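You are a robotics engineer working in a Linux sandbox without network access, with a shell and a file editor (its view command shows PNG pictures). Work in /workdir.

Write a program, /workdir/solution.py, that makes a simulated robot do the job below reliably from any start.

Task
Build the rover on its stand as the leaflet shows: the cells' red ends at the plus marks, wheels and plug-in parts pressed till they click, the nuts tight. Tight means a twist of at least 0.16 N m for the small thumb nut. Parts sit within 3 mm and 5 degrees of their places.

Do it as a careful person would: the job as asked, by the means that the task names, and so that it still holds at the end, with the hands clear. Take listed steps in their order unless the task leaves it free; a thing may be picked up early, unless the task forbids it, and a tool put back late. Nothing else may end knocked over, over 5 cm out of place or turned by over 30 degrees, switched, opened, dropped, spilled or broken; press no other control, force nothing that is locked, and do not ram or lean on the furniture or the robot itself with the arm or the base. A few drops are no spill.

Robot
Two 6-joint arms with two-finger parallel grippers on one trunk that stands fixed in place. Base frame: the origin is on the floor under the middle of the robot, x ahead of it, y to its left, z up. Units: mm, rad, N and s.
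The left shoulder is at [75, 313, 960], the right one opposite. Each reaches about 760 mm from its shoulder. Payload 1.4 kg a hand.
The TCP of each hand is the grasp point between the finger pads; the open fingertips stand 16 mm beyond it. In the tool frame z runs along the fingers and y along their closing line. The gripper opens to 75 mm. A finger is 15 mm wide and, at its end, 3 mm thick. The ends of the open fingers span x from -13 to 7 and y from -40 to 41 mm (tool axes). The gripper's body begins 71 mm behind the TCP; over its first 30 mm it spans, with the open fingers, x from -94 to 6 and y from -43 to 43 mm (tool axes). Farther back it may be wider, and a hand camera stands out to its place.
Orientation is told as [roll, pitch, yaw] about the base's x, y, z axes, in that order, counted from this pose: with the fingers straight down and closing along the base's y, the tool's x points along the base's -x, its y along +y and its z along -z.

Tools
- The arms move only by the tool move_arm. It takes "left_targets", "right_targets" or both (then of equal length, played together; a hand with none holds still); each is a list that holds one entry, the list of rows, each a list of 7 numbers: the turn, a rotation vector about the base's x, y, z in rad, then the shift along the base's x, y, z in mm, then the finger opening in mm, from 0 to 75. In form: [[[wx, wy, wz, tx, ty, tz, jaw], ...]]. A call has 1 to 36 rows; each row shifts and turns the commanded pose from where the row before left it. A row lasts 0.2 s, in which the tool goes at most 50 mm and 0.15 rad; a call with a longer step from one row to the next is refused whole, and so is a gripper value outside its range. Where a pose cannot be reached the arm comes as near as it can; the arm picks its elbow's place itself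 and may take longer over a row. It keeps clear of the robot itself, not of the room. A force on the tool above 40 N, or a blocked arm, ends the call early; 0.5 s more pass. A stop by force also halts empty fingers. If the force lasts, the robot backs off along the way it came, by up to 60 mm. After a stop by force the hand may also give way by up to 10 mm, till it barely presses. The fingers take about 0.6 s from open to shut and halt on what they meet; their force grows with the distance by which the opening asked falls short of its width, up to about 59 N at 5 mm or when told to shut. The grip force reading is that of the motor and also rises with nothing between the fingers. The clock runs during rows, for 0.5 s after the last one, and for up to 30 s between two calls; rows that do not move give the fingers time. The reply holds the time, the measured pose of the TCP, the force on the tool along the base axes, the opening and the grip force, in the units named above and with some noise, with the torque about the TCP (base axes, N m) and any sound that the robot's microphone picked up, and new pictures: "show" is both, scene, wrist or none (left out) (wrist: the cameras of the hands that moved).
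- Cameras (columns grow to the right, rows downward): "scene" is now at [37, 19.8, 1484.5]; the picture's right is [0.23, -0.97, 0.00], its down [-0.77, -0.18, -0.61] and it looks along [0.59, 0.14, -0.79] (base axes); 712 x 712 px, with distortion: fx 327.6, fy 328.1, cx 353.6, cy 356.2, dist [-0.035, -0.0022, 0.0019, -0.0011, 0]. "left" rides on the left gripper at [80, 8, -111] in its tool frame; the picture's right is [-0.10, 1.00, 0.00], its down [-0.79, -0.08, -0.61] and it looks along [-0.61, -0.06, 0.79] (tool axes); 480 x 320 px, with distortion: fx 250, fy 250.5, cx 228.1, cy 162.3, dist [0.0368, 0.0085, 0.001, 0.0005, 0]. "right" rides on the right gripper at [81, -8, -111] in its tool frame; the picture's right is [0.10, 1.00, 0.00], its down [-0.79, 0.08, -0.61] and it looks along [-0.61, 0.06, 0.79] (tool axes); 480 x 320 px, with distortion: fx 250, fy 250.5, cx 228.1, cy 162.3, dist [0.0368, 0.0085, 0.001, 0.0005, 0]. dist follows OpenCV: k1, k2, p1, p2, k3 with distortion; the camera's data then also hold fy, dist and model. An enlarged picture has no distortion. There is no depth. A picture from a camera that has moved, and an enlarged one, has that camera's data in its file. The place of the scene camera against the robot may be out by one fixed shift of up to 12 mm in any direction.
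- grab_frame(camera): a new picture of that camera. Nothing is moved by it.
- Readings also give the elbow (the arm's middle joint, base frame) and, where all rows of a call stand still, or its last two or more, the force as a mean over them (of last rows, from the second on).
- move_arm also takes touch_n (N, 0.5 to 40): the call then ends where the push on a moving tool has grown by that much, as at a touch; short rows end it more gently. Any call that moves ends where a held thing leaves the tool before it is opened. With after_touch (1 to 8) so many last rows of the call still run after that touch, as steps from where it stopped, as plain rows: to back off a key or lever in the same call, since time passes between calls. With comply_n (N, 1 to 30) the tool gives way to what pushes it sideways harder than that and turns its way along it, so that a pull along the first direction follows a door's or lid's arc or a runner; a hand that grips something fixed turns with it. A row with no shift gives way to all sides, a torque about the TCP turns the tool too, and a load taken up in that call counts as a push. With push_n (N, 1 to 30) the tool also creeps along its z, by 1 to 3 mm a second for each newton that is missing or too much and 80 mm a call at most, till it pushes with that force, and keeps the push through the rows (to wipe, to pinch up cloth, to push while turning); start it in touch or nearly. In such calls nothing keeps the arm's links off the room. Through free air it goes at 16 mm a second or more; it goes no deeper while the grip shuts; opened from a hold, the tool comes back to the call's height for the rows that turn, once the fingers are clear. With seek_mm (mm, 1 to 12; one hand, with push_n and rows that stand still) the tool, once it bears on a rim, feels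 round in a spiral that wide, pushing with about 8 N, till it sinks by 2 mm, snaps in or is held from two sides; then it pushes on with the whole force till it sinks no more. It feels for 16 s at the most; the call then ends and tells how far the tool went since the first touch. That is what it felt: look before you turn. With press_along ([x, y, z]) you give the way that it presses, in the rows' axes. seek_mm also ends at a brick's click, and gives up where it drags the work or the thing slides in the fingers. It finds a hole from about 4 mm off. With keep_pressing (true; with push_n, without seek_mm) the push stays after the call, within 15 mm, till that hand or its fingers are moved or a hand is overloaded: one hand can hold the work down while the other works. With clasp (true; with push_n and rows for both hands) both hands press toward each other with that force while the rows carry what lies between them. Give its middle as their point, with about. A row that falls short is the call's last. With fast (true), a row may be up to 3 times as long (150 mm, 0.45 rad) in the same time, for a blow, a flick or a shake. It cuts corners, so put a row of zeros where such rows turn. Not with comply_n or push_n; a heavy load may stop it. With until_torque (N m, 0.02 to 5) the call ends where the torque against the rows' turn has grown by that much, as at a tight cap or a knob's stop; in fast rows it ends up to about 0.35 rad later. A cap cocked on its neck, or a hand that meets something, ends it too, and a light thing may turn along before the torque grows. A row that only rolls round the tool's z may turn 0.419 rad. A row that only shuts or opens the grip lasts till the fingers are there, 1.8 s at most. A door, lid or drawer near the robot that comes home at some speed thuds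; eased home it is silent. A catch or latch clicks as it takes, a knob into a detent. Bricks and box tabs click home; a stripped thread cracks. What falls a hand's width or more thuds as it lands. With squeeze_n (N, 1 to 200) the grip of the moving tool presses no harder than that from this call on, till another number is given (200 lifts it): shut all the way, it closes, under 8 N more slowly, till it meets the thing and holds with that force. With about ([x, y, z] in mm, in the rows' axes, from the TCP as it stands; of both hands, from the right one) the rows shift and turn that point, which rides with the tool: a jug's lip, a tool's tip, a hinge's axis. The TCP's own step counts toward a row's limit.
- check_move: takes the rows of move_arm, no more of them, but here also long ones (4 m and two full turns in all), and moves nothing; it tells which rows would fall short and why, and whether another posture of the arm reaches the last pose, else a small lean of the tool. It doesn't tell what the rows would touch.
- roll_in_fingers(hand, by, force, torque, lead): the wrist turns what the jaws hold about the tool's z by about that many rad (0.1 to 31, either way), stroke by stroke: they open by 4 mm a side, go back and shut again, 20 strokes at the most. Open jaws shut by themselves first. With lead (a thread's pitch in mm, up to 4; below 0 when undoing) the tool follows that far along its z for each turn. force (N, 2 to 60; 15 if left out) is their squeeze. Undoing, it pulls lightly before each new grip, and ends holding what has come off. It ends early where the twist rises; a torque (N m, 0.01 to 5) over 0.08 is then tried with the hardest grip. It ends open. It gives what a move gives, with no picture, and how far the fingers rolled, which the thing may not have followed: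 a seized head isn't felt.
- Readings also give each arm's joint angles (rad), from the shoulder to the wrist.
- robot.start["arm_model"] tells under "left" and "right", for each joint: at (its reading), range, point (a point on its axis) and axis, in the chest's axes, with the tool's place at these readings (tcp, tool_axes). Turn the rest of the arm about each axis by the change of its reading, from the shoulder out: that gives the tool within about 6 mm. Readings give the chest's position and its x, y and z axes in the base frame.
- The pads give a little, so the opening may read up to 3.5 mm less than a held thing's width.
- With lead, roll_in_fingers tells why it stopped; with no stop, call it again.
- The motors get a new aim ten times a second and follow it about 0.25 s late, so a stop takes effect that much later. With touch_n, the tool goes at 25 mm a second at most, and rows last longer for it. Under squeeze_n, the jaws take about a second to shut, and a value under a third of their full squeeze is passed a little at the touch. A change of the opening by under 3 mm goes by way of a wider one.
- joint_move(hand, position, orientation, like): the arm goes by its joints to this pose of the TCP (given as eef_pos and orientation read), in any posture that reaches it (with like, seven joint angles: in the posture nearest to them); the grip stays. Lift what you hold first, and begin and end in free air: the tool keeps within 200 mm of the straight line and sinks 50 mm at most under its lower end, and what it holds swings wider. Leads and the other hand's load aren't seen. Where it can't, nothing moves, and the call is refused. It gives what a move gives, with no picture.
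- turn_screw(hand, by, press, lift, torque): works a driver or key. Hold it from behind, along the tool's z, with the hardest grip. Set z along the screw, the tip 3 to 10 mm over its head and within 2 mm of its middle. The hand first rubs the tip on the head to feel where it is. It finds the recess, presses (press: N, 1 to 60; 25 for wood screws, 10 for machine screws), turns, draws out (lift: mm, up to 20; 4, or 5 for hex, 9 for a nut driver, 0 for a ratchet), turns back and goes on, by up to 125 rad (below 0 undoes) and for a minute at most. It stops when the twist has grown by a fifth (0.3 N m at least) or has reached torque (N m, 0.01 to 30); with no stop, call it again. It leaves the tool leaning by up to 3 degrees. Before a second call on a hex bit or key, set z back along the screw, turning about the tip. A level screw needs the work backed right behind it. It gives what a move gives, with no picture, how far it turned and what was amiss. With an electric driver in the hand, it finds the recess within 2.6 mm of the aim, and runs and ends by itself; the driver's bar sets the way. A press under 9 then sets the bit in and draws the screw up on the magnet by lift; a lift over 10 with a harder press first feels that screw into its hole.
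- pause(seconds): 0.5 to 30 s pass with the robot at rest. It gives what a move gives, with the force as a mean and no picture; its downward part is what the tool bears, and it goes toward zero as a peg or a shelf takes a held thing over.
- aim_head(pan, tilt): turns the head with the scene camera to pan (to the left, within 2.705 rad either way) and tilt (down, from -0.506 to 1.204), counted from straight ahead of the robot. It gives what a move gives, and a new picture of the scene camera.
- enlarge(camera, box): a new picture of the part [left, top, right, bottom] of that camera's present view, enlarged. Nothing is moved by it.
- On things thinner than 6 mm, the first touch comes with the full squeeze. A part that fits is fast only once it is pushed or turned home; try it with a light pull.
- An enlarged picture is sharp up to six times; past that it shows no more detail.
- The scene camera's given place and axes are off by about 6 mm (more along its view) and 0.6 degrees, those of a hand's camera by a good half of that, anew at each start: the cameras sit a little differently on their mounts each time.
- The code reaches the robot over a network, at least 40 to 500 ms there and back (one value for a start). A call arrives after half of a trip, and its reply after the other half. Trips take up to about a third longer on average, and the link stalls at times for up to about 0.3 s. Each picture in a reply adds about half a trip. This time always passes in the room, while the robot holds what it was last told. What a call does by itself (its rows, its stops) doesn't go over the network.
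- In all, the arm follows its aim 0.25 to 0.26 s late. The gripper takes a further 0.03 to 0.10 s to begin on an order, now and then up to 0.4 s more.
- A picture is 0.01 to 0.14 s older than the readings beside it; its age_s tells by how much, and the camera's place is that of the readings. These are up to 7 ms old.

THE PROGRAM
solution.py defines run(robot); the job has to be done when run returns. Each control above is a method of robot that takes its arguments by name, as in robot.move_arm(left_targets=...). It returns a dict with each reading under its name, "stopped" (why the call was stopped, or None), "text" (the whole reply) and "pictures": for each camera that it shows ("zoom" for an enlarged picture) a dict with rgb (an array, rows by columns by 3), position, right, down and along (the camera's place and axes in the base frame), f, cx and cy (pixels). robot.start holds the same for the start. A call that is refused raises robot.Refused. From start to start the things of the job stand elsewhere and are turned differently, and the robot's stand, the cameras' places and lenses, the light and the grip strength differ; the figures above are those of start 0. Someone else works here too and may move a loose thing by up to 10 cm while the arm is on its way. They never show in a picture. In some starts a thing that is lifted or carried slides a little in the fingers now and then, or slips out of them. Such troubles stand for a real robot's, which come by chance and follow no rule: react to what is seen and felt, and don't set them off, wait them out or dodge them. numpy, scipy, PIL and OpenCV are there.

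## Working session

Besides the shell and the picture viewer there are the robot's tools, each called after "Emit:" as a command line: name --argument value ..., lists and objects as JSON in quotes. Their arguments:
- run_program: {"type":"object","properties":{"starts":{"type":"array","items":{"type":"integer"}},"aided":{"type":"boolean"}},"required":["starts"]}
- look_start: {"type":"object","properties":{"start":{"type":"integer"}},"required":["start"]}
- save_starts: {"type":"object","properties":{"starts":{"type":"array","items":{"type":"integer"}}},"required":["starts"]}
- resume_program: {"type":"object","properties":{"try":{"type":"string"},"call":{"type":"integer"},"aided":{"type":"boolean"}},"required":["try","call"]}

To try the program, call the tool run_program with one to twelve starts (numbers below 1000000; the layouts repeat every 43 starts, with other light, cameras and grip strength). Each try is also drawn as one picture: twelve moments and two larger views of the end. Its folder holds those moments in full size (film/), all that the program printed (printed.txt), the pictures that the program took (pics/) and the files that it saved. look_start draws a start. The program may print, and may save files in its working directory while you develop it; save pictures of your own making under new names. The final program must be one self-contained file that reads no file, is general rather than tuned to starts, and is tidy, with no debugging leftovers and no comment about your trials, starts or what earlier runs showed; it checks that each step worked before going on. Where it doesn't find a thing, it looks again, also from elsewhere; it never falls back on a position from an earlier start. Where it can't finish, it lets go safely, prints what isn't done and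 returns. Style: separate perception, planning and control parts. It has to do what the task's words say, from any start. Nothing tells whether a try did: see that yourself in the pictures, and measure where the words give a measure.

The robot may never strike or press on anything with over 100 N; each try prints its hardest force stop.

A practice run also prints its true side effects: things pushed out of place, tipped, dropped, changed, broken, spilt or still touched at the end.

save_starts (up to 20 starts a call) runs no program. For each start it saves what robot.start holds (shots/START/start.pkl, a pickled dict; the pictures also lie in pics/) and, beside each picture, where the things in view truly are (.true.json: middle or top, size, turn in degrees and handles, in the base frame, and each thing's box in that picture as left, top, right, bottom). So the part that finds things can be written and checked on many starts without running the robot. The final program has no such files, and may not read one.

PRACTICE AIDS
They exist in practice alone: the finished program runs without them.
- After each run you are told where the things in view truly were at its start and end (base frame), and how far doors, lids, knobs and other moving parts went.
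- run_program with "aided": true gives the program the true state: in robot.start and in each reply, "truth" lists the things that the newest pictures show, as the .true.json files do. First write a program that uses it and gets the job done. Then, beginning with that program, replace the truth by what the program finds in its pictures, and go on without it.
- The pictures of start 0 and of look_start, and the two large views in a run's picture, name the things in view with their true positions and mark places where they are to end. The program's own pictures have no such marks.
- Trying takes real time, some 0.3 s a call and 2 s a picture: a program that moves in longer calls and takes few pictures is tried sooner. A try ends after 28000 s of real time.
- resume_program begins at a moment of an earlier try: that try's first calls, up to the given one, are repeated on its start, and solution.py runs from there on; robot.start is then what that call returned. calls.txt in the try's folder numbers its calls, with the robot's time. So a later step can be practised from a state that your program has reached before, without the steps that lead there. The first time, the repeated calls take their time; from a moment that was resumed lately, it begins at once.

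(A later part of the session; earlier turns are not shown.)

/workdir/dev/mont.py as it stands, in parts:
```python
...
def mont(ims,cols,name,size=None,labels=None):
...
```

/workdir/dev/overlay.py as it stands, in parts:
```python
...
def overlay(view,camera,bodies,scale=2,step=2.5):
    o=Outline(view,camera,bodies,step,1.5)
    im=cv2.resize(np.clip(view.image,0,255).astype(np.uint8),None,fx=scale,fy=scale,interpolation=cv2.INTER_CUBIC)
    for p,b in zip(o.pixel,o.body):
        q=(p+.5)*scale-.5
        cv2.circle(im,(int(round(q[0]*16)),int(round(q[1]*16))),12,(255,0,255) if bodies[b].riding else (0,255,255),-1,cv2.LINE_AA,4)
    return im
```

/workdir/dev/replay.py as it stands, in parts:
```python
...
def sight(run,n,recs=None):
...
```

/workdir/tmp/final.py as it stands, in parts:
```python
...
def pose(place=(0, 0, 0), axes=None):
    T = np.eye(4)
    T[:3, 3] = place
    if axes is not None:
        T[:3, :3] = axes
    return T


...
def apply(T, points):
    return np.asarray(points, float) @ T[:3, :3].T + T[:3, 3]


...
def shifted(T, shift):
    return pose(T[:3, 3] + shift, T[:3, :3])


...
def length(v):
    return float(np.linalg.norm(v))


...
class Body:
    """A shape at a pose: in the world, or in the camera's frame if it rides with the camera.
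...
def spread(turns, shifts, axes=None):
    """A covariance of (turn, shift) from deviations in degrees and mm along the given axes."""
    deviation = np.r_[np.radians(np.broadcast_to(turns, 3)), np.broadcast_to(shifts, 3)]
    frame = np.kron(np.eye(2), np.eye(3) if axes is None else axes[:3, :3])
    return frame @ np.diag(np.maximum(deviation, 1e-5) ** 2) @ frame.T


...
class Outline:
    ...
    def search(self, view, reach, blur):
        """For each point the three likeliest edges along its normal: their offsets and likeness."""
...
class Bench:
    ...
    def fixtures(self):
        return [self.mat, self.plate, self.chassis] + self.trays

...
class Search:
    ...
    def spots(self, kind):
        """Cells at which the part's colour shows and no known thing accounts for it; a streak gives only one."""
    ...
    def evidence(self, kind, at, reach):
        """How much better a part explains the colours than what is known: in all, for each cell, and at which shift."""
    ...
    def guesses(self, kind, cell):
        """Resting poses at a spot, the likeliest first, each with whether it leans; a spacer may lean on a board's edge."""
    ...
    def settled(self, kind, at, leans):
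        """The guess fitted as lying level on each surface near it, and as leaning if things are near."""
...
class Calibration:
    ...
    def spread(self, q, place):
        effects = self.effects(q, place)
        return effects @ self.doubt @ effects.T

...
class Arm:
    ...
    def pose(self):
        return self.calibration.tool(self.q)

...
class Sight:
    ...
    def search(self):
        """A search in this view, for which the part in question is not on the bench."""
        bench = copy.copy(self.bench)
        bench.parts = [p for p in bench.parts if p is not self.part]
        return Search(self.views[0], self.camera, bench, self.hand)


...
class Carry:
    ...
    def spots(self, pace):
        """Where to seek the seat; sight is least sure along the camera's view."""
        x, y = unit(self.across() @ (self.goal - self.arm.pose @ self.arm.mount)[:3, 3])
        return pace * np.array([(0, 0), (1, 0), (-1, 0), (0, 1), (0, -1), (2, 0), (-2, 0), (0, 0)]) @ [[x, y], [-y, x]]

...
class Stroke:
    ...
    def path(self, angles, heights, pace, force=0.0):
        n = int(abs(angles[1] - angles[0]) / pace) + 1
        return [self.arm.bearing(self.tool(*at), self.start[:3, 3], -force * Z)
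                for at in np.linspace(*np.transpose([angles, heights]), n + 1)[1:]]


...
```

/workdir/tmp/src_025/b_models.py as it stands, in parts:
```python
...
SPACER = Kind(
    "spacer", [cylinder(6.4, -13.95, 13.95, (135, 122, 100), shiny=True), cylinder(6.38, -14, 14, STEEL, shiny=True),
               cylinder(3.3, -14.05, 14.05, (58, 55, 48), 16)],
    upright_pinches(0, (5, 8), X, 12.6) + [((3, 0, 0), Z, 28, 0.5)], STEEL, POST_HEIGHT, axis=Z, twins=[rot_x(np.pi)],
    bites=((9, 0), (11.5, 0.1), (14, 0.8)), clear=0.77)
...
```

Emit:
run_program --starts '[216,219,221,224,226,229,232,236,239,240,243,246]' --aided true

```text
start 216: the program ran to its end; ended at 137 s after 63 calls; force stops 0; side effects: none; picture: runs/026_start216/film.png
truly, at the start (base frame, mm): gear motor middle [378.0, 194.0, 762.0], turned -92.0 degrees; gear motor middle [222.0, -132.0, 762.0], turned -89.0 degrees; spacer middle [504.0, 309.0, 764.0], turned 8.0 degrees; spacer middle [335.0, 310.0, 764.0], turned -83.0 degrees; spacer middle [383.0, 269.0, 764.0], turned 7.0 degrees; rover deck middle [404.0, -236.0, 769.0], turned -90.0 degrees; rover cell middle [247.0, 302.0, 759.0], turned -91.0 degrees; rover cell middle [302.0, 301.0, 759.0], turned -91.0 degrees; ball caster middle [209.0, 134.0, 763.0], turned -45.0 degrees; drive wheel middle [384.0, 309.0, 778.0], turned 179.0 degrees; drive wheel middle [238.0, -258.0, 778.0], turned -180.0 degrees; small thumb nut middle [292.0, -103.0, 756.0], turned -90.0 degrees; small thumb nut middle [292.0, -163.0, 756.0], turned -90.0 degrees; small thumb nut middle [292.0, -223.0, 756.0], turned -90.0 degrees; control module middle [349.0, -113.0, 760.0], turned -90.0 degrees; distance sensor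 middle [407.0, -113.0, 767.0], turned -90.0 degrees
truly, at the end (base frame, mm): gear motor middle [378.0, 194.0, 762.0], turned -92.0 degrees; gear motor middle [222.0, -132.0, 762.0], turned -89.0 degrees; spacer middle [504.0, 309.0, 764.0], turned 8.0 degrees; spacer middle [383.0, 269.0, 764.0], turned 7.0 degrees; rover deck middle [404.0, -236.0, 769.0], turned -90.0 degrees; rover cell middle [247.0, 302.0, 759.0], turned -91.0 degrees; rover cell middle [302.0, 301.0, 759.0], turned -91.0 degrees; ball caster middle [209.0, 134.0, 763.0], turned -45.0 degrees; line sensor middle [174.0, 371.0, 750.0], turned -88.0 degrees; drive wheel middle [384.0, 309.0, 778.0], turned 179.0 degrees; drive wheel middle [238.0, -258.0, 778.0], turned -180.0 degrees; small thumb nut middle [292.0, -103.0, 756.0], turned -90.0 degrees; small thumb nut middle [292.0, -163.0, 756.0], turned -90.0 degrees; small thumb nut middle [292.0, -223.0, 756.0], turned -90.0 degrees; control module middle [349.0, -113.0, 760.0], turned -90.0 degrees; distance sensor middle [407.0, -113.0, 767.0], turned -90.0 degrees

start 219: the program ran to its end; ended at 85 s after 50 calls; force stops 0; side effects: none; picture: runs/026_start219/film.png
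truly, at the start (base frame, mm): gear motor middle [465.0, 114.0, 762.0], turned -91.0 degrees; gear motor middle [303.0, -235.0, 762.0], turned -90.0 degrees; spacer middle [529.0, 193.0, 764.0], turned -163.0 degrees; spacer middle [611.0, 219.0, 754.0], turned 125.0 degrees; spacer middle [565.0, 216.0, 764.0], turned -173.0 degrees; rover deck middle [481.0, -345.0, 769.0], turned -92.0 degrees; rover cell middle [331.0, 220.0, 759.0], turned -90.0 degrees; rover cell middle [386.0, 220.0, 759.0], turned -90.0 degrees; ball caster middle [610.0, -42.0, 753.0], turned 102.0 degrees; line sensor middle [279.0, 222.0, 755.0], turned 174.0 degrees; drive wheel middle [469.0, 230.0, 778.0], turned -180.0 degrees; drive wheel middle [315.0, -361.0, 778.0], turned 178.0 degrees; small thumb nut middle [374.0, -208.0, 756.0], turned -92.0 degrees; small thumb nut middle [372.0, -268.0, 756.0], turned -92.0 degrees; small thumb nut middle [370.0, -328.0, 756.0], turned -92.0 degrees; control module middle [267.0, -430.0, 751.0], turned -155.0 degrees
truly, at the end (base frame, mm): gear motor middle [465.0, 114.0, 762.0], turned -91.0 degrees; gear motor middle [303.0, -235.0, 762.0], turned -90.0 degrees; spacer middle [529.0, 193.0, 764.0], turned -163.0 degrees; spacer middle [611.0, 219.0, 754.0], turned 125.0 degrees; spacer middle [565.0, 216.0, 764.0], turned -173.0 degrees; rover deck middle [481.0, -345.0, 769.0], turned -92.0 degrees; rover cell middle [331.0, 220.0, 759.0], turned -90.0 degrees; rover cell middle [386.0, 220.0, 759.0], turned -90.0 degrees; ball caster middle [610.0, -42.0, 753.0], turned 102.0 degrees; line sensor middle [279.0, 222.0, 755.0], turned 174.0 degrees; drive wheel middle [469.0, 230.0, 778.0], turned -180.0 degrees; drive wheel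 middle [315.0, -361.0, 778.0], turned 178.0 degrees; small thumb nut middle [374.0, -208.0, 756.0], turned -92.0 degrees; small thumb nut middle [372.0, -268.0, 756.0], turned -92.0 degrees; small thumb nut middle [370.0, -328.0, 756.0], turned -92.0 degrees; control module middle [267.0, -430.0, 751.0], turned -155.0 degrees

start 221: the program ran to its end; ended at 82 s after 49 calls; force stops 0; side effects: none; picture: runs/026_start221/film.png
truly, at the start (base frame, mm): gear motor middle [515.0, 215.0, 762.0], turned -91.0 degrees; gear motor middle [373.0, -127.0, 762.0], turned -90.0 degrees; spacer middle [616.0, 298.0, 764.0], turned -109.0 degrees; spacer middle [660.0, 313.0, 746.0], turned -137.0 degrees; spacer middle [600.0, 200.0, 764.0], turned -90.0 degrees; rover deck middle [552.0, -235.0, 769.0], turned -91.0 degrees; rover cell middle [381.0, 320.0, 759.0], turned -90.0 degrees; rover cell middle [436.0, 320.0, 759.0], turned -90.0 degrees; ball caster middle [492.0, 121.0, 752.0], turned -18.0 degrees; line sensor middle [445.0, 195.0, 760.0], turned -90.0 degrees; drive wheel middle [519.0, 330.0, 778.0], turned -180.0 degrees; drive wheel middle [386.0, -253.0, 778.0], turned 179.0 degrees; small thumb nut middle [444.0, -99.0, 756.0], turned -91.0 degrees; small thumb nut middle [442.0, -159.0, 756.0], turned -91.0 degrees; small thumb nut middle [441.0, -219.0, 756.0], turned -91.0 degrees; control module middle [500.0, -111.0, 760.0], turned -91.0 degrees
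truly, at the end (base frame, mm): gear motor middle [515.0, 215.0, 762.0], turned -91.0 degrees; gear motor middle [373.0, -127.0, 762.0], turned -90.0 degrees; spacer middle [616.0, 298.0, 764.0], turned -109.0 degrees; spacer middle [660.0, 313.0, 746.0], turned -137.0 degrees; spacer middle [600.0, 200.0, 764.0], turned -90.0 degrees; rover deck middle [552.0, -235.0, 769.0], turned -91.0 degrees; rover cell middle [381.0, 320.0, 759.0], turned -90.0 degrees; rover cell middle [436.0, 320.0, 759.0], turned -90.0 degrees; ball caster middle [492.0, 121.0, 752.0], turned -18.0 degrees; line sensor middle [445.0, 195.0, 760.0], turned -90.0 degrees; drive wheel middle [519.0, 330.0, 778.0], turned -180.0 degrees; drive wheel middle [386.0, -253.0, 778.0], turned 179.0 degrees; small thumb nut middle [444.0, -99.0, 756.0], turned -91.0 degrees; small thumb nut middle [442.0, -159.0, 756.0], turned -91.0 degrees; small thumb nut middle [441.0, -219.0, 756.0], turned -91.0 degrees; control module middle [500.0, -111.0, 760.0], turned -91.0 degrees

start 224: the program ran to its end; ended at 72 s after 44 calls; force stops 0; side effects: none; picture: runs/026_start224/film.png
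truly, at the start (base frame, mm): gear motor middle [515.0, 165.0, 762.0], turned -90.0 degrees; gear motor middle [349.0, -191.0, 762.0], turned -89.0 degrees; spacer middle [676.0, 279.0, 754.0], turned 19.0 degrees; spacer middle [527.0, 242.0, 764.0], turned 61.0 degrees; spacer middle [639.0, 275.0, 764.0], turned -122.0 degrees; rover deck middle [531.0, -296.0, 769.0], turned -90.0 degrees; rover cell middle [381.0, 270.0, 759.0], turned -90.0 degrees; rover cell middle [436.0, 270.0, 759.0], turned -90.0 degrees; ball caster middle [596.0, 108.0, 763.0], turned -84.0 degrees; line sensor middle [445.0, 145.0, 760.0], turned -90.0 degrees; drive wheel middle [519.0, 280.0, 778.0], turned -180.0 degrees; drive wheel middle [365.0, -317.0, 778.0], turned 180.0 degrees; small thumb nut middle [420.0, -162.0, 756.0], turned -90.0 degrees; small thumb nut middle [419.0, -222.0, 756.0], turned -90.0 degrees; small thumb nut middle [419.0, -282.0, 756.0], turned -90.0 degrees; control module middle [476.0, -172.0, 760.0], turned -90.0 degrees
truly, at the end (base frame, mm): gear motor middle [515.0, 165.0, 762.0], turned -90.0 degrees; gear motor middle [349.0, -191.0, 762.0], turned -89.0 degrees; spacer middle [527.0, 242.0, 764.0], turned 61.0 degrees; spacer middle [639.0, 275.0, 764.0], turned -122.0 degrees; rover deck middle [531.0, -296.0, 769.0], turned -90.0 degrees; rover cell middle [381.0, 270.0, 759.0], turned -90.0 degrees; rover cell middle [436.0, 270.0, 759.0], turned -90.0 degrees; ball caster middle [596.0, 108.0, 763.0], turned -84.0 degrees; line sensor middle [445.0, 145.0, 760.0], turned -90.0 degrees; drive wheel middle [519.0, 280.0, 778.0], turned -180.0 degrees; drive wheel middle [365.0, -317.0, 778.0], turned 180.0 degrees; small thumb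 nut middle [420.0, -162.0, 756.0], turned -90.0 degrees; small thumb nut middle [419.0, -222.0, 756.0], turned -90.0 degrees; small thumb nut middle [419.0, -282.0, 756.0], turned -90.0 degrees; control module middle [476.0, -172.0, 760.0], turned -90.0 degrees; distance sensor middle [534.0, -173.0, 767.0], turned -90.0 degrees

start 226: the program ran to its end; ended at 140 s after 68 calls; force stops 0; side effects: none; picture: runs/026_start226/film.png
truly, at the start (base frame, mm): gear motor middle [396.0, 254.0, 762.0], turned -92.0 degrees; gear motor middle [282.0, -81.0, 762.0], turned -87.0 degrees; spacer middle [543.0, 353.0, 746.0], turned -93.0 degrees; spacer middle [482.0, 298.0, 764.0], turned -91.0 degrees; spacer middle [407.0, 332.0, 764.0], turned -168.0 degrees; rover deck middle [466.0, -181.0, 769.0], turned -89.0 degrees; rover cell middle [264.0, 362.0, 759.0], turned -91.0 degrees; rover cell middle [319.0, 361.0, 759.0], turned -91.0 degrees; ball caster middle [279.0, 67.0, 753.0], turned 120.0 degrees; line sensor middle [325.0, 236.0, 760.0], turned -91.0 degrees; drive wheel middle [402.0, 369.0, 778.0], turned 179.0 degrees; drive wheel middle [300.0, -206.0, 778.0], turned -179.0 degrees; small thumb nut middle [351.0, -50.0, 756.0], turned -89.0 degrees; small thumb nut middle [352.0, -110.0, 756.0], turned -89.0 degrees; small thumb nut middle [353.0, -170.0, 756.0], turned -89.0 degrees; control module middle [408.0, -59.0, 760.0], turned -89.0 degrees
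truly, at the end (base frame, mm): gear motor middle [396.0, 254.0, 762.0], turned -92.0 degrees; gear motor middle [282.0, -81.0, 762.0], turned -87.0 degrees; spacer middle [543.0, 353.0, 746.0], turned -93.0 degrees; spacer middle [482.0, 298.0, 764.0], turned -91.0 degrees; spacer middle [407.0, 332.0, 764.0], turned -168.0 degrees; rover deck middle [466.0, -181.0, 769.0], turned -89.0 degrees; rover cell middle [264.0, 362.0, 759.0], turned -91.0 degrees; rover cell middle [319.0, 361.0, 759.0], turned -91.0 degrees; ball caster middle [279.0, 67.0, 753.0], turned 120.0 degrees; line sensor middle [325.0, 236.0, 760.0], turned -91.0 degrees; drive wheel middle [402.0, 369.0, 778.0], turned 179.0 degrees; drive wheel middle [300.0, -206.0, 778.0], turned -179.0 degrees; small thumb nut middle [351.0, -50.0, 756.0], turned -89.0 degrees; small thumb nut middle [352.0, -110.0, 756.0], turned -89.0 degrees; small thumb nut middle [353.0, -170.0, 756.0], turned -89.0 degrees; control module middle [408.0, -59.0, 760.0], turned -89.0 degrees

start 229: the program ran to its end; ended at 67 s after 41 calls; force stops 0; side effects: none; picture: runs/026_start229/film.png
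truly, at the start (base frame, mm): gear motor middle [415.0, 115.0, 762.0], turned -91.0 degrees; gear motor middle [304.0, -231.0, 762.0], turned -90.0 degrees; spacer middle [560.0, 206.0, 754.0], turned 42.0 degrees; spacer middle [484.0, 222.0, 764.0], turned -168.0 degrees; spacer middle [500.0, 100.0, 764.0], turned -90.0 degrees; rover deck middle [484.0, -338.0, 769.0], turned -91.0 degrees; rover cell middle [281.0, 220.0, 759.0], turned -90.0 degrees; rover cell middle [336.0, 220.0, 759.0], turned -90.0 degrees; ball caster middle [305.0, 144.0, 763.0], turned -113.0 degrees; line sensor middle [345.0, 95.0, 760.0], turned -90.0 degrees; drive wheel middle [419.0, 230.0, 778.0], turned -180.0 degrees; drive wheel middle [318.0, -356.0, 778.0], turned 179.0 degrees; small thumb nut middle [375.0, -203.0, 756.0], turned -91.0 degrees; small thumb nut middle [374.0, -263.0, 756.0], turned -91.0 degrees; small thumb nut middle [372.0, -323.0, 756.0], turned -91.0 degrees; control module middle [432.0, -214.0, 760.0], turned -91.0 degrees
truly, at the end (base frame, mm): gear motor middle [415.0, 115.0, 762.0], turned -91.0 degrees; gear motor middle [304.0, -231.0, 762.0], turned -90.0 degrees; spacer middle [560.0, 206.0, 754.0], turned 42.0 degrees; spacer middle [484.0, 222.0, 764.0], turned -168.0 degrees; spacer middle [500.0, 100.0, 764.0], turned -90.0 degrees; rover deck middle [484.0, -338.0, 769.0], turned -91.0 degrees; rover cell middle [281.0, 220.0, 759.0], turned -90.0 degrees; rover cell middle [336.0, 220.0, 759.0], turned -90.0 degrees; ball caster middle [305.0, 144.0, 763.0], turned -113.0 degrees; line sensor middle [345.0, 95.0, 760.0], turned -90.0 degrees; drive wheel middle [419.0, 230.0, 778.0], turned -180.0 degrees; drive wheel middle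 [318.0, -356.0, 778.0], turned 179.0 degrees; small thumb nut middle [375.0, -203.0, 756.0], turned -91.0 degrees; small thumb nut middle [374.0, -263.0, 756.0], turned -91.0 degrees; small thumb nut middle [372.0, -323.0, 756.0], turned -91.0 degrees; control module middle [432.0, -214.0, 760.0], turned -91.0 degrees

start 232: the program ran to its end; ended at 72 s after 46 calls; force stops 0; side effects: none; picture: runs/026_start232/film.png
truly, at the start (base frame, mm): gear motor middle [415.0, 64.0, 762.0], turned -91.0 degrees; gear motor middle [274.0, -280.0, 762.0], turned -91.0 degrees; spacer middle [598.0, 146.0, 754.0], turned 127.0 degrees; spacer middle [568.0, 179.0, 754.0], turned 50.0 degrees; spacer middle [507.0, 177.0, 764.0], turned -55.0 degrees; rover deck middle [450.0, -393.0, 769.0], turned -93.0 degrees; rover cell middle [281.0, 170.0, 759.0], turned -90.0 degrees; rover cell middle [336.0, 170.0, 759.0], turned -90.0 degrees; ball caster middle [306.0, 74.0, 763.0], turned 110.0 degrees; line sensor middle [230.0, 157.0, 755.0], turned 11.0 degrees; drive wheel middle [419.0, 180.0, 778.0], turned -180.0 degrees; drive wheel middle [283.0, -406.0, 778.0], turned 177.0 degrees; small thumb nut middle [345.0, -254.0, 756.0], turned -93.0 degrees; small thumb nut middle [342.0, -314.0, 756.0], turned -93.0 degrees; small thumb nut middle [339.0, -374.0, 756.0], turned -93.0 degrees; control module middle [401.0, -267.0, 760.0], turned -93.0 degrees
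truly, at the end (base frame, mm): gear motor middle [415.0, 64.0, 762.0], turned -91.0 degrees; gear motor middle [274.0, -280.0, 762.0], turned -91.0 degrees; spacer middle [598.0, 146.0, 754.0], turned 127.0 degrees; spacer middle [568.0, 179.0, 754.0], turned 50.0 degrees; spacer middle [507.0, 177.0, 764.0], turned -55.0 degrees; rover deck middle [450.0, -393.0, 769.0], turned -93.0 degrees; rover cell middle [281.0, 170.0, 759.0], turned -90.0 degrees; rover cell middle [336.0, 170.0, 759.0], turned -90.0 degrees; ball caster middle [306.0, 74.0, 763.0], turned 110.0 degrees; line sensor middle [230.0, 157.0, 755.0], turned 11.0 degrees; drive wheel middle [419.0, 180.0, 778.0], turned -180.0 degrees; drive wheel middle [283.0, -406.0, 778.0], turned 177.0 degrees; small thumb nut middle [345.0, -254.0, 756.0], turned -93.0 degrees; small thumb nut middle [342.0, -314.0, 756.0], turned -93.0 degrees; small thumb nut middle [339.0, -374.0, 756.0], turned -93.0 degrees; control module middle [401.0, -267.0, 760.0], turned -93.0 degrees

start 236: the program ran to its end; ended at 69 s after 42 calls; force stops 0; side effects: none; picture: runs/026_start236/film.png
truly, at the start (base frame, mm): gear motor middle [445.0, 155.0, 762.0], turned -93.0 degrees; gear motor middle [311.0, -180.0, 762.0], turned -92.0 degrees; spacer middle [614.0, 277.0, 754.0], turned -54.0 degrees; spacer middle [490.0, 231.0, 764.0], turned -97.0 degrees; spacer middle [642.0, 257.0, 754.0], turned -126.0 degrees; rover deck middle [487.0, -292.0, 769.0], turned -93.0 degrees; rover cell middle [316.0, 266.0, 759.0], turned -92.0 degrees; rover cell middle [371.0, 264.0, 759.0], turned -92.0 degrees; ball caster middle [538.0, 230.0, 763.0], turned -98.0 degrees; line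 sensor middle [374.0, 139.0, 760.0], turned -92.0 degrees; drive wheel middle [453.0, 271.0, 778.0], turned 178.0 degrees; drive wheel middle [321.0, -306.0, 778.0], turned 177.0 degrees; small thumb nut middle [382.0, -154.0, 756.0], turned -93.0 degrees; small thumb nut middle [379.0, -214.0, 756.0], turned -93.0 degrees; small thumb nut middle [376.0, -274.0, 756.0], turned -93.0 degrees; control module middle [439.0, -167.0, 760.0], turned -93.0 degrees
truly, at the end (base frame, mm): gear motor middle [445.0, 155.0, 762.0], turned -93.0 degrees; gear motor middle [311.0, -180.0, 762.0], turned -92.0 degrees; spacer middle [490.0, 231.0, 764.0], turned -97.0 degrees; spacer middle [642.0, 257.0, 754.0], turned -126.0 degrees; rover deck middle [487.0, -292.0, 769.0], turned -93.0 degrees; rover cell middle [316.0, 266.0, 759.0], turned -92.0 degrees; rover cell middle [371.0, 264.0, 759.0], turned -92.0 degrees; ball caster middle [538.0, 230.0, 763.0], turned -98.0 degrees; line sensor middle [374.0, 139.0, 760.0], turned -92.0 degrees; drive wheel middle [453.0, 271.0, 778.0], turned 178.0 degrees; drive wheel middle [321.0, -306.0, 778.0], turned 177.0 degrees; small thumb nut middle [382.0, -154.0, 756.0], turned -93.0 degrees; small thumb nut middle [379.0, -214.0, 756.0], turned -93.0 degrees; small thumb nut middle [376.0, -274.0, 756.0], turned -93.0 degrees; control module middle [439.0, -167.0, 760.0], turned -93.0 degrees; distance sensor middle [497.0, -170.0, 767.0], turned -93.0 degrees

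start 239: the program ran to its end; ended at 90 s after 45 calls; force stops 0; side effects: none; picture: runs/026_start239/film.png
truly, at the start (base frame, mm): gear motor middle [459.0, 145.0, 762.0], turned -88.0 degrees; gear motor middle [313.0, -183.0, 762.0], turned -90.0 degrees; spacer middle [528.0, 265.0, 764.0], turned 21.0 degrees; spacer middle [557.0, 265.0, 764.0], turned 13.0 degrees; spacer middle [545.0, 134.0, 764.0], turned -88.0 degrees; rover deck middle [491.0, -292.0, 769.0], turned -92.0 degrees; rover cell middle [322.0, 245.0, 759.0], turned -88.0 degrees; rover cell middle [376.0, 247.0, 759.0], turned -88.0 degrees; ball caster middle [609.0, 63.0, 752.0], turned 14.0 degrees; line sensor middle [626.0, 243.0, 750.0], turned 5.0 degrees; drive wheel middle [458.0, 261.0, 778.0], turned -178.0 degrees; drive wheel middle [325.0, -309.0, 778.0], turned 178.0 degrees; small thumb nut middle [383.0, -155.0, 756.0], turned -92.0 degrees; small thumb nut middle [382.0, -215.0, 756.0], turned -92.0 degrees; small thumb nut middle [380.0, -275.0, 756.0], turned -92.0 degrees; control module middle [440.0, -167.0, 760.0], turned -92.0 degrees
truly, at the end (base frame, mm): gear motor middle [459.0, 145.0, 762.0], turned -88.0 degrees; gear motor middle [313.0, -183.0, 762.0], turned -90.0 degrees; spacer middle [528.0, 265.0, 764.0], turned 21.0 degrees; spacer middle [557.0, 265.0, 764.0], turned 13.0 degrees; spacer middle [545.0, 134.0, 764.0], turned -88.0 degrees; rover deck middle [491.0, -292.0, 769.0], turned -92.0 degrees; rover cell middle [322.0, 245.0, 759.0], turned -88.0 degrees; rover cell middle [376.0, 247.0, 759.0], turned -88.0 degrees; ball caster middle [609.0, 63.0, 752.0], turned 14.0 degrees; line sensor middle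 [626.0, 243.0, 750.0], turned 5.0 degrees; drive wheel middle [458.0, 261.0, 778.0], turned -178.0 degrees; drive wheel middle [325.0, -309.0, 778.0], turned 178.0 degrees; small thumb nut middle [383.0, -155.0, 756.0], turned -92.0 degrees; small thumb nut middle [382.0, -215.0, 756.0], turned -92.0 degrees; small thumb nut middle [380.0, -275.0, 756.0], turned -92.0 degrees; control module middle [440.0, -167.0, 760.0], turned -92.0 degrees

start 240: the program ran to its end; ended at 63 s after 42 calls; force stops 0; side effects: none; picture: runs/026_start240/film.png
truly, at the start (base frame, mm): gear motor middle [515.0, 165.0, 762.0], turned -91.0 degrees; gear motor middle [387.0, -173.0, 762.0], turned -92.0 degrees; spacer middle [580.0, 242.0, 764.0], turned 92.0 degrees; spacer middle [686.0, 253.0, 754.0], turned 107.0 degrees; spacer middle [654.0, 241.0, 752.0], turned -53.0 degrees; rover deck middle [563.0, -287.0, 769.0], turned -93.0 degrees; rover cell middle [381.0, 270.0, 759.0], turned -90.0 degrees; rover cell middle [436.0, 270.0, 759.0], turned -90.0 degrees; ball caster middle [368.0, 72.0, 753.0], turned 157.0 degrees; line sensor middle [445.0, 145.0, 760.0], turned -90.0 degrees; drive wheel middle [519.0, 280.0, 778.0], turned -180.0 degrees; drive wheel middle [396.0, -299.0, 778.0], turned 177.0 degrees; small thumb nut middle [459.0, -147.0, 756.0], turned -93.0 degrees; small thumb nut middle [455.0, -207.0, 756.0], turned -93.0 degrees; small thumb nut middle [452.0, -267.0, 756.0], turned -93.0 degrees; control module middle [515.0, -161.0, 760.0], turned -93.0 degrees
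truly, at the end (base frame, mm): gear motor middle [515.0, 165.0, 762.0], turned -91.0 degrees; gear motor middle [387.0, -173.0, 762.0], turned -92.0 degrees; spacer middle [580.0, 242.0, 764.0], turned 92.0 degrees; spacer middle [686.0, 253.0, 754.0], turned 107.0 degrees; spacer middle [654.0, 241.0, 752.0], turned -53.0 degrees; rover deck middle [563.0, -287.0, 769.0], turned -93.0 degrees; rover cell middle [381.0, 270.0, 759.0], turned -90.0 degrees; rover cell middle [436.0, 270.0, 759.0], turned -90.0 degrees; ball caster middle [368.0, 72.0, 753.0], turned 157.0 degrees; line sensor middle [445.0, 145.0, 760.0], turned -90.0 degrees; drive wheel middle [519.0, 280.0, 778.0], turned -180.0 degrees; drive wheel middle [396.0, -299.0, 778.0], turned 177.0 degrees; small thumb nut middle [459.0, -147.0, 756.0], turned -93.0 degrees; small thumb nut middle [455.0, -207.0, 756.0], turned -93.0 degrees; small thumb nut middle [452.0, -267.0, 756.0], turned -93.0 degrees; control module middle [515.0, -161.0, 760.0], turned -93.0 degrees

start 243: the program ran to its end; ended at 144 s after 70 calls; force stops 0; side effects: none; picture: runs/026_start243/film.png
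truly, at the start (base frame, mm): gear motor middle [335.0, 235.0, 762.0], turned -90.0 degrees; gear motor middle [199.0, -76.0, 762.0], turned -89.0 degrees; spacer middle [520.0, 349.0, 754.0], turned 157.0 degrees; spacer middle [460.0, 351.0, 764.0], turned 104.0 degrees; spacer middle [432.0, 342.0, 764.0], turned -69.0 degrees; rover deck middle [380.0, -182.0, 769.0], turned -91.0 degrees; rover cell middle [201.0, 340.0, 759.0], turned -90.0 degrees; rover cell middle [256.0, 340.0, 759.0], turned -90.0 degrees; ball caster middle [459.0, 195.0, 763.0], turned 170.0 degrees; line sensor middle [265.0, 215.0, 760.0], turned -90.0 degrees; drive wheel middle [338.0, 350.0, 778.0], turned -180.0 degrees; drive wheel middle [214.0, -202.0, 778.0], turned 179.0 degrees; small thumb nut middle [270.0, -48.0, 756.0], turned -91.0 degrees; small thumb nut middle [269.0, -108.0, 756.0], turned -91.0 degrees; small thumb nut middle [268.0, -168.0, 756.0], turned -91.0 degrees; control module middle [327.0, -58.0, 760.0], turned -91.0 degrees
truly, at the end (base frame, mm): gear motor middle [335.0, 235.0, 762.0], turned -90.0 degrees; gear motor middle [199.0, -76.0, 762.0], turned -89.0 degrees; spacer middle [520.0, 349.0, 754.0], turned 157.0 degrees; spacer middle [460.0, 351.0, 764.0], turned 104.0 degrees; spacer middle [432.0, 342.0, 764.0], turned -69.0 degrees; rover deck middle [380.0, -182.0, 769.0], turned -91.0 degrees; rover cell middle [201.0, 340.0, 759.0], turned -90.0 degrees; rover cell middle [256.0, 340.0, 759.0], turned -90.0 degrees; ball caster middle [459.0, 195.0, 763.0], turned 170.0 degrees; line sensor middle [265.0, 215.0, 760.0], turned -90.0 degrees; drive wheel middle [338.0, 350.0, 778.0], turned -180.0 degrees; drive wheel middle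 [214.0, -202.0, 778.0], turned 179.0 degrees; small thumb nut middle [270.0, -48.0, 756.0], turned -91.0 degrees; small thumb nut middle [269.0, -108.0, 756.0], turned -91.0 degrees; small thumb nut middle [268.0, -168.0, 756.0], turned -91.0 degrees; control module middle [327.0, -58.0, 760.0], turned -91.0 degrees

start 246: the program ran to its end; ended at 75 s after 47 calls; force stops 0; side effects: none; picture: runs/026_start246/film.png
truly, at the start (base frame, mm): gear motor middle [413.0, 199.0, 762.0], turned -87.0 degrees; gear motor middle [280.0, -144.0, 762.0], turned -88.0 degrees; spacer middle [602.0, 304.0, 754.0], turned -35.0 degrees; spacer middle [370.0, 274.0, 764.0], turned 73.0 degrees; spacer middle [217.0, 277.0, 746.0], turned -94.0 degrees; rover deck middle [462.0, -248.0, 769.0], turned -90.0 degrees; rover cell middle [274.0, 297.0, 759.0], turned -87.0 degrees; rover cell middle [329.0, 300.0, 759.0], turned -87.0 degrees; ball caster middle [491.0, 132.0, 763.0], turned 11.0 degrees; line sensor middle [344.0, 176.0, 760.0], turned -87.0 degrees; drive wheel middle [410.0, 315.0, 778.0], turned -177.0 degrees; drive wheel middle [296.0, -270.0, 778.0], turned -180.0 degrees; small thumb nut middle [350.0, -115.0, 756.0], turned -90.0 degrees; small thumb nut middle [350.0, -175.0, 756.0], turned -90.0 degrees; small thumb nut middle [350.0, -235.0, 756.0], turned -90.0 degrees; control module middle [407.0, -125.0, 760.0], turned -90.0 degrees
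truly, at the end (base frame, mm): gear motor middle [413.0, 199.0, 762.0], turned -87.0 degrees; gear motor middle [280.0, -144.0, 762.0], turned -88.0 degrees; spacer middle [602.0, 304.0, 754.0], turned -35.0 degrees; spacer middle [370.0, 274.0, 764.0], turned 73.0 degrees; spacer middle [217.0, 277.0, 746.0], turned -94.0 degrees; rover deck middle [462.0, -248.0, 769.0], turned -90.0 degrees; rover cell middle [274.0, 297.0, 759.0], turned -87.0 degrees; rover cell middle [329.0, 300.0, 759.0], turned -87.0 degrees; ball caster middle [491.0, 132.0, 763.0], turned 11.0 degrees; line sensor middle [344.0, 176.0, 760.0], turned -87.0 degrees; drive wheel middle [410.0, 315.0, 778.0], turned -177.0 degrees; drive wheel middle [296.0, -270.0, 778.0], turned -180.0 degrees; small thumb nut middle [350.0, -115.0, 756.0], turned -90.0 degrees; small thumb nut middle [350.0, -175.0, 756.0], turned -90.0 degrees; small thumb nut middle [350.0, -235.0, 756.0], turned -90.0 degrees; control module middle [407.0, -125.0, 760.0], turned -90.0 degrees
```

```bash
cd /workdir && for s in 216 219 221 224 226 229 232 236 239 240 243 246; do echo "== $s"; grep -E "lack|seen|!!|FAILED|doubted|Error" runs/026_start$s/log.txt | cut -d' ' -f2- | cut -c1-90 | tr '\n' ';'; echo; done
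```

```text
== 216
lack0 [line sensor] 2 26 -178.00;lack1 [];seen caster [214.3 135.0 763.5] 1.00 True;seen spacer [339.9 311.6 764.4] 1.00 True;seen spacer [508.4 310.2 764.7] 1.00 True;seen spacer [388.3 270.5 764.4] 1.00 True;seen line sensor [179.1 371.9 750.5] 1.00 True;
== 219
lack0 [] 2 25 -210.00;lack1 [];seen control module [273.6 -428.0 759.6] 1.00 True;seen line sensor [282.3 224.8 763.9] 0.94 False;seen caster [615.2 -38.4 763.3] 1.00 True;seen spacer [531.5 196.3 774.0] 1.00 True;seen spacer [613.1 222.9 764.4] 1.00 True;seen spacer [567.2 219.5 774.0] 1.00 True;
== 221
doubted spacer [648.9 302.9 752.3] 1.00 True 0.97;lack0 [spacer] 2 25 -208.00;doubted spacer [545.4 134.2 752.3] 1.00 True 0.99;doubted spacer [487.9 144.4 762.5] 1.00 False 1.01;lack1 [];seen caster [496.9 119.5 750.7] 0.30 True;seen spacer [604.8 198.7 762.3] 1.00 True;seen spacer [620.2 297.2 762.7] 1.00 True;!! the spacer is not where it was;
== 224
lack0 [] 2 26 -206.00;lack1 [];seen caster [607.0 107.8 757.8] 1.00 True;seen spacer [651.7 274.3 749.1] 1.00 True;seen spacer [686.9 279.0 748.7] 1.00 True;seen spacer [538.8 242.5 758.7] 1.00 True;
== 226
doubted spacer [548.8 342.6 749.9] 1.00 True 0.94;lack0 [spacer] 2 26 -206.00;doubted spacer [418.4 -12.1 759.9] 1.00 True 0.79;doubted spacer [545.8 349.1 749.9] 1.00 True 1.01;doubted spacer [456.3 355.7 759.9] 1.00 True 0.80;lack1 [];seen caster [289.4 67.4 749.0] 1.00 True;seen spacer [417.6 333.0 760.0] 1.00 True;seen spacer [491.5 297.8 759.9] 1.00 True;!! the left hand's camera has no clear view of the spacer;
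== 229
lack0 [] 2 25 -208.00;lack1 [];seen caster [301.2 144.3 770.1] 1.00 True;seen spacer [556.1 207.5 761.4] 1.00 True;seen spacer [479.2 223.1 771.1] 1.00 True;seen spacer [496.1 101.5 771.0] 1.00 True;
== 232
lack0 [] 2 25 -208.00;lack1 [];seen line sensor [234.6 148.8 772.9] 0.99 False;seen caster [312.6 66.0 775.6] 1.00 True;seen spacer [604.4 136.6 766.8] 1.00 True;seen spacer [575.0 169.6 766.6] 1.00 True;seen spacer [513.6 167.6 776.5] 1.00 True;
== 236
lack0 [] 2 26 -208.00;lack1 [];seen caster [537.4 225.0 766.5] 1.00 True;seen spacer [641.4 251.2 757.9] 1.00 True;seen spacer [613.4 271.4 757.7] 1.00 True;seen spacer [489.7 226.3 767.4] 1.00 True;
== 239
lack0 [] 2 25 -208.00;lack1 [];seen line sensor [624.2 236.6 756.8] 1.00 True;seen caster [607.4 57.3 758.7] 0.35 True;seen spacer [553.6 258.0 770.7] 1.00 True;seen spacer [542.6 128.5 770.4] 1.00 True;seen spacer [525.0 258.7 770.5] 1.00 True;
== 240
lack0 [] 2 25 -208.00;lack1 [];seen caster [357.7 68.8 762.1] 1.00 True;seen spacer [570.3 237.6 772.9] 1.00 True;seen spacer [675.9 248.3 763.1] 1.00 True;seen spacer [642.9 235.6 762.8] 0.18 False;
== 243
doubted spacer [522.4 348.3 756.3] 1.00 True 0.96;lack0 [spacer] 2 26 -176.00;doubted spacer [347.2 0.4 766.3] 1.00 False 0.99;doubted spacer [420.2 160.8 756.3] 1.00 True 0.91;doubted spacer [391.9 147.0 756.2] 1.00 True 0.99;doubted spacer [316.9 602.6 748.6] 0.00 True 0.81;lack1 [spacer];seen caster [460.8 194.1 765.3] 1.00 True;seen spacer [461.5 350.4 766.3] 1.00 True;seen spacer [433.7 341.5 766.3] 1.00 True;
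== 246
lack0 [] 2 25 -208.00;lack1 [];seen distance sensor [260.2 -349.7 765.4] 1.00 True;seen caster [490.8 126.9 771.1] 1.00 True;seen spacer [601.7 299.2 762.5] 1.00 True;seen spacer [369.7 269.5 772.0] 1.00 True;!! the left hand's camera has no clear view of the spacer;
```

```bash
cd /workdir && for s in 221 226 246; do grep -E "found|doubted|locate spacer|!!" runs/026_start$s/log.txt | grep spacer | cut -c1-130; echo; done; a=$(grep '!!' runs/026_start221/log.txt | cut -d' ' -f1); b=$(grep '!!' runs/026_start226/log.txt | cut -d' ' -f1); c=$(grep '!!' runs/026_start246/log.txt | cut -d' ' -f1); python3 dev/replay.py both 26/221 $a 26/226 $b 26/246 $c
```

```text
11 found spacer [605.2 199.1 762.3] 1.00 True 1.30
11 found spacer [620.7 297.3 762.3] 1.00 True 1.28
11 doubted spacer [648.9 302.9 752.3] 1.00 True 0.97
30 doubted spacer [545.4 134.2 752.3] 1.00 True 0.99
32 doubted spacer [487.9 144.4 762.5] 1.00 False 1.01
35 found spacer [537.3 -73.1 762.3] 1.00 True 1.14
42 locate spacer <0.5 -0.3 -0.0 | -0.4 -0.4 -0.4> True [0.94 0.95] 100
45 locate spacer <-0.6 -0.2 -0.0 | -0.6 -0.2 0.4> True [0.95 0.95] 114
49 locate spacer <0.1 -0.1 0.0 | 1.1 -1.4 -0.0> True [0.22] 108
49 !! the spacer is not where it was

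11 found spacer [417.4 332.8 759.9] 1.00 True 1.29
11 found spacer [491.8 298.3 759.9] 1.00 True 1.27
11 doubted spacer [548.8 342.6 749.9] 1.00 True 0.94
31 doubted spacer [418.4 -12.1 759.9] 1.00 True 0.79
39 doubted spacer [545.8 349.1 749.9] 1.00 True 1.01
45 doubted spacer [456.3 355.7 759.9] 1.00 True 0.80
51 found spacer [557.9 368.2 749.9] 1.00 True 1.07
59 locate spacer <0.6 -0.2 0.0 | 0.2 0.2 -0.2> True [0.90 0.91 0.93] 115
63 locate spacer <-0.5 0.5 -0.0 | -0.4 -0.5 -0.0> True [0.97 0.66 0.59 0.90 0.92 0.92] 114
68 locate spacer <-0.2 0.8 0.8 | 2.8 -17.3 0.0> True [0.45 0.68] 109
68 !! the left hand's camera has no clear view of the spacer

13 found spacer [601.9 299.4 762.0] 1.00 True 1.41
13 found spacer [369.6 269.5 772.0] 1.00 True 1.19
13 found spacer [217.0 271.9 754.3] -0.01 True 1.17
41 locate spacer <0.7 -0.2 0.0 | -0.2 -0.2 0.5> True [0.95 0.92] 109
44 locate spacer <0.2 -0.2 0.0 | 0.1 0.0 -0.1> True [0.93 0.93] 114
47 locate spacer <-0.3 -0.1 179.7 | 0.8 4.0 0.0> True [0.67 0.46 0.71] 127
47 !! the left hand's camera has no clear view of the spacer
```

View /workdir/tmp/ov.png

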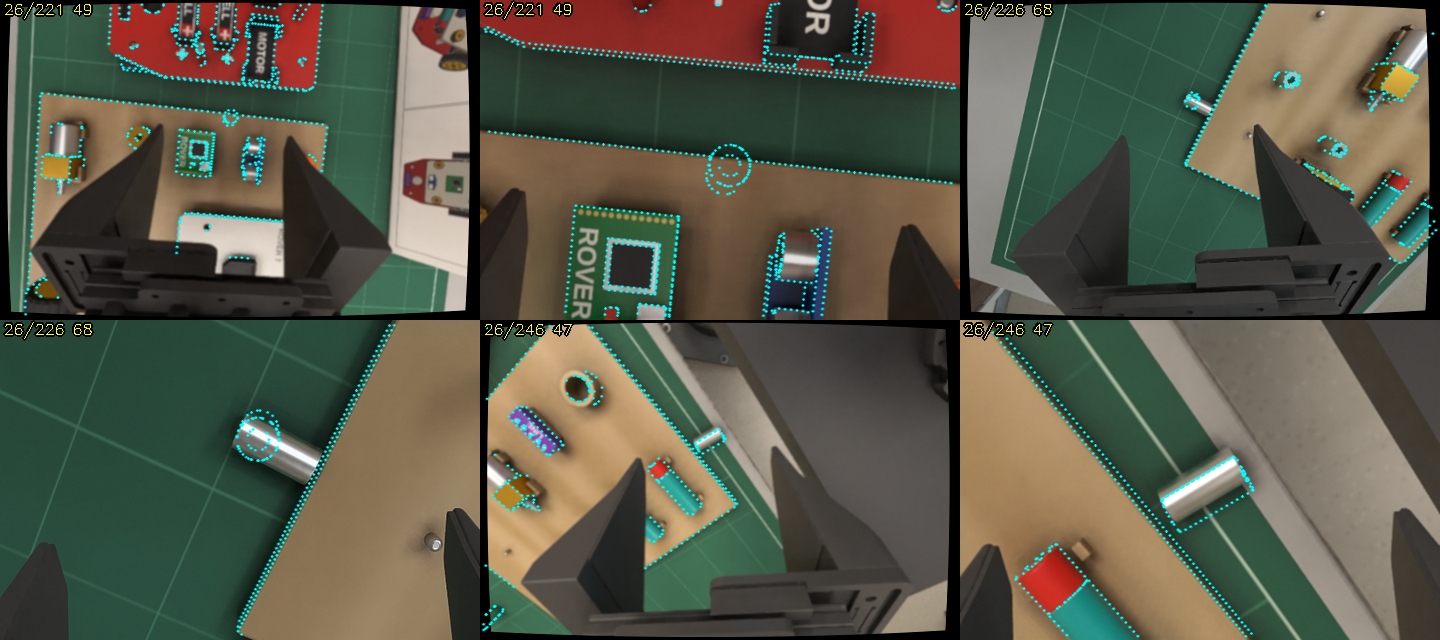

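```bash
cd /workdir && grep -n "SPACER = \|^STEEL\|STEEL," src/b_models.py | head; grep -n "^SPACER" -A5 src/b_models.py; cat > tmp/t_ly.py <<'EOF'
import sys; sys.path[:0]=['/workdir/dev']
from replay import *
for a in sys.argv[1:]:
    run,n=a.split(':'); s=sight(run,int(n)); S=s.search(); part=s.part; print(a,'part',part.middle,part.pose[2,2], 'level',s.bench.level)
    for cell in S.spots(SPACER):
        place=S.met(cell,S.bench.level+15)
        if length((place-part.middle)[:2])<60:
            print(' cell',cell,place)
            for g,leans in S.guesses(SPACER,cell):
                print('  guess',apply(g,SPACER.middle),g[:3,2],leans,S.evidence(SPACER,g,0)[:2])
                for total,p in S.settled(SPACER,g,leans): print('     ',f'{total:.1f} {p.merit:.2f}',p.middle,p.pose[:3,2],p.level, f'{s.fit(p.pose,p.freedom).support:.2f}')
EOF
python3 tmp/t_ly.py 26/226:68 26/246:47
```

```text
9:MAT, WOOD, STEEL, BRASS = (48, 84, 64), (160, 137, 101), (160, 158, 150), (180, 132, 38)
41:                                     cylinder(2, 0, 0.1, STEEL, 8, plain=True, shiny=True)], (x, 40, 0)))
44:                          lathe([(2.85, 30.2), (2.85, 37.8), (2, POST_HEIGHT)], STEEL, 12, shiny=True)], (x, y, 0))
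83:                    cylinder(7.3, 32, 32.6, STEEL, shiny=True)], axes=ALONG_Y),
89:        [cylinder(12.4, -51.8, -22, STEEL, shiny=True), cylinder(4.9, 0, 5.6, STEEL, 12, shiny=True),
90:         cylinder(2.5, 5.6, 16.4, STEEL, 12, shiny=True)], axes=ALONG_Y),
101:SPACER = Kind(
102:    "spacer", [cylinder(6.4, -13.95, 13.95, (135, 122, 100), shiny=True), cylinder(6.38, -14, 14, STEEL, shiny=True),
104:    upright_pinches(0, (5, 8), X, 12.6) + [((3, 0, 0), Z, 28, 0.5)], STEEL, POST_HEIGHT, axis=Z, twins=[rot_x(np.pi)],
131:    "caster", [lathe([(4, 0), (6, 2), (7.3, 4.5)], STEEL, 16, plain=True, shiny=True), cylinder(10, 4.5, 14.5, NYLON, shiny=True),
101:SPACER = Kind(
102-    "spacer", [cylinder(6.4, -13.95, 13.95, (135, 122, 100), shiny=True), cylinder(6.38, -14, 14, STEEL, shiny=True),
103-               cylinder(3.3, -14.05, 14.05, (58, 55, 48), 16)],
104-    upright_pinches(0, (5, 8), X, 12.6) + [((3, 0, 0), Z, 28, 0.5)], STEEL, POST_HEIGHT, axis=Z, twins=[rot_x(np.pi)],
105-    bites=((9, 0), (11.5, 0.1), (14, 0.8)), clear=0.77)
106-
26/226:68 part [557.88 368.24 749.88] 0.9999970098400482 level 735.8465226540825
 cell (234, 103) [557.62 352.75 750.85]
  guess [561.88 350.56 749.9 ] [0. 0. 1.] False (np.float32(80.71559), np.float64(0.5241272170822342))
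      81.9 1.07 [560.85 350.76 749.89] [ 0.01 -0.    1.  ] True 0.65
  guess [553.28 352.48 742.22] [ 0.99 -0.13 -0.  ] False (np.float32(122.38356), np.float64(0.3588960709110383))
      128.3 1.05 [553.45 353.09 742.17] [ 1.   -0.05 -0.  ] True 0.95
  guess [553.28 352.48 742.22] [-0.99  0.13 -0.  ] False (np.float32(122.38356), np.float64(0.3588960709110383))
      128.8 1.08 [553.43 353.1  742.18] [-1.    0.04  0.  ] True 0.97
 cell (245, 108) [545.75 352.61 750.85]
  guess [555.71 350.72 749.9 ] [0. 0. 1.] False (np.float32(82.39282), np.float64(0.5350183264001623))
      79.2 0.96 [556.45 350.48 749.89] [-0.  0.  1.] True 0.56
  guess [554.04 352.   750.2 ] [-0.72  0.    0.7 ] True (np.float32(140.86946), np.float64(0.4095042472661928))
  guess [552.73 352.46 750.2 ] [ 0.69 -0.19  0.7 ] True (np.float32(128.38237), np.float64(0.396241882700979))
  guess [552.78 352.07 747.41] [0.91 0.   0.41] True (np.float32(135.87227), np.float64(0.354757881662553))
  guess [553.02 353.38 742.22] [ 0.99 -0.13 -0.  ] False (np.float32(123.64037), np.float64(0.3647208649851931))
      128.1 1.05 [553.44 353.1  742.17] [ 1.   -0.05 -0.  ] True 0.96
  guess [553.02 353.38 742.22] [-0.99  0.13 -0.  ] False (np.float32(123.64037), np.float64(0.3647208649851931))
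      128.1 1.08 [553.42 353.12 742.17] [-1.    0.04  0.  ] True 0.97
  guess [553.68 352.48 747.41] [-0.91  0.    0.41] True (np.float32(128.27405), np.float64(0.3314574879885336))
 cell (225, 95) [568.74 349.49 750.85]
  guess [559.34 350.71 749.9 ] [0. 0. 1.] False (np.float32(80.967964), np.float64(0.5257660011192421))
      83.5 1.17 [560.89 350.56 749.88] [ 0.01 -0.    1.  ] True 0.65
26/246:47 part [216.98 271.88 754.29] -0.00688362572170356 level 747.9580644861555
 cell (227, 120) [218.28 272.16 762.96]
  guess [215.5  268.72 762.01] [0. 0. 1.] False (np.float32(82.52534), np.float64(0.5576036298597181))
      63.0 0.83 [216.51 271.37 762.02] [-0.  0.  1.] True 0.33
  guess [218.38 272.   754.33] [ 0.99 -0.13 -0.  ] False (np.float32(105.347534), np.float64(0.3154117789811003))
      51.0 0.69 [217.79 274.95 754.33] [ 1.   -0.08  0.  ] True 0.68
  guess [218.38 272.   754.33] [-0.99  0.13 -0.  ] False (np.float32(105.347534), np.float64(0.3154117789811003))
      51.5 0.72 [217.96 274.93 754.34] [-1.    0.08 -0.  ] True 0.72
 cell (238, 115) [206.7  274.32 762.96]
  guess [213.71 268.96 762.01] [0. 0. 1.] False (np.float32(85.70256), np.float64(0.5675666253298324))
      61.4 0.80 [214.81 271.5  762.01] [-0.  0.  1.] True 0.39
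  guess [216.31 272.3  754.33] [ 0.99 -0.13 -0.  ] False (np.float32(101.33758), np.float64(0.2989309080230803))
      51.0 0.67 [217.76 274.96 754.34] [ 1.   -0.09  0.  ] True 0.67
  guess [216.31 272.3  754.33] [-0.99  0.13 -0.  ] False (np.float32(101.33758), np.float64(0.2989309080230803))
      50.8 0.73 [217.93 274.93 754.34] [-1.    0.09 -0.  ] True 0.71
 cell (216, 125) [230.07 269.95 762.96]
  guess [218.68 268.7  762.01] [0. 0. 1.] False (np.float32(82.33333), np.float64(0.567816056876347))
      81.3 0.86 [219.13 267.94 762.01] [ 0. -0.  1.] True 0.46
  guess [218.37 270.   762.31] [-0.72  0.    0.7 ] True (np.float32(126.39076), np.float64(0.4050985972086589))
  guess [219.1  270.59 759.53] [-0.91  0.    0.41] True (np.float32(112.62038), np.float64(0.29952227815668636))
  guess [218.37 270.   762.31] [ 0.69 -0.19  0.7 ] True (np.float32(103.87556), np.float64(0.3046204016005888))
  guess [219.1  270.59 759.53] [ 0.88 -0.24  0.41] True (np.float32(98.278275), np.float64(0.2599954352807746))
  guess [219.88 270.87 754.33] [ 0.99 -0.13 -0.  ] False (np.float32(92.38006), np.float64(0.27412480204324696))
      50.8 0.64 [217.89 274.94 754.33] [ 1.   -0.08  0.  ] True 0.69
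  guess [219.88 270.87 754.33] [-0.99  0.13 -0.  ] False (np.float32(92.38006), np.float64(0.27412480204324696))
      52.1 0.75 [217.98 274.93 754.34] [-1.    0.08 -0.  ] True 0.71
```

```bash
cd /workdir && cat > tmp/t_l2.py <<'EOF'
import sys; sys.path[:0]=['/workdir/dev']
from replay import *
s=sight('26/246',47); p=s.part; ims=[];L=[]
base=s.fit(p.pose,p.freedom).pose; print(base[:3,3])
for dy in (-4,-3,-2.5,-2,-1,0):
    at=shifted(base,dy*Y); b=s.fit(at,spread(1,(0.5,0.3,0.3)),(3,)); b2=s.fit(at,p.freedom,(3,)); b3=s.fit(at,p.freedom); print(dy,b.pose[:3,3],f'{b.support:.2f}',b2.pose[:3,3],f'{b2.support:.2f}',b3.pose[:3,3],f'{b3.support:.2f}')
    if dy in(-2.5,0):
        im=overlay(s.views[1],s.camera,[Body(p.shape,b.pose)]+[Body(x.shape,x.pose,weight=0) for x in s.bench.fixtures()],1,8); ims.append(im[100:240,170:330]); L.append(str(dy))
ims.append(s.views[1].image[100:240,170:330]); L.append('plain')
mont(ims,3,'/workdir/tmp/ov.png',(480,420),L)
EOF
python3 tmp/t_l2.py
```

```text
[217.39 275.93 754.33]
-4 [217.1  272.2  754.32] 0.73 [217.11 272.26 754.18] 0.73 [217.42 275.93 754.37] 0.69
-3 [217.17 272.57 754.22] 0.65 [217.42 275.93 754.35] 0.68 [217.53 275.91 754.4 ] 0.69
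-2.5 [217.32 273.72 754.32] 0.71 [217.4  275.93 754.34] 0.69 [217.78 275.02 754.31] 0.60
-2 [217.3  273.75 754.27] 0.73 [217.78 274.78 754.31] 0.62 [217.42 275.93 754.35] 0.68
-1 [217.36 275.03 754.32] 0.40 [217.42 275.93 754.34] 0.69 [217.42 275.93 754.35] 0.68
0 [217.4  275.94 754.33] 0.68 [217.42 275.93 754.35] 0.68 [217.42 275.94 754.33] 0.68
```

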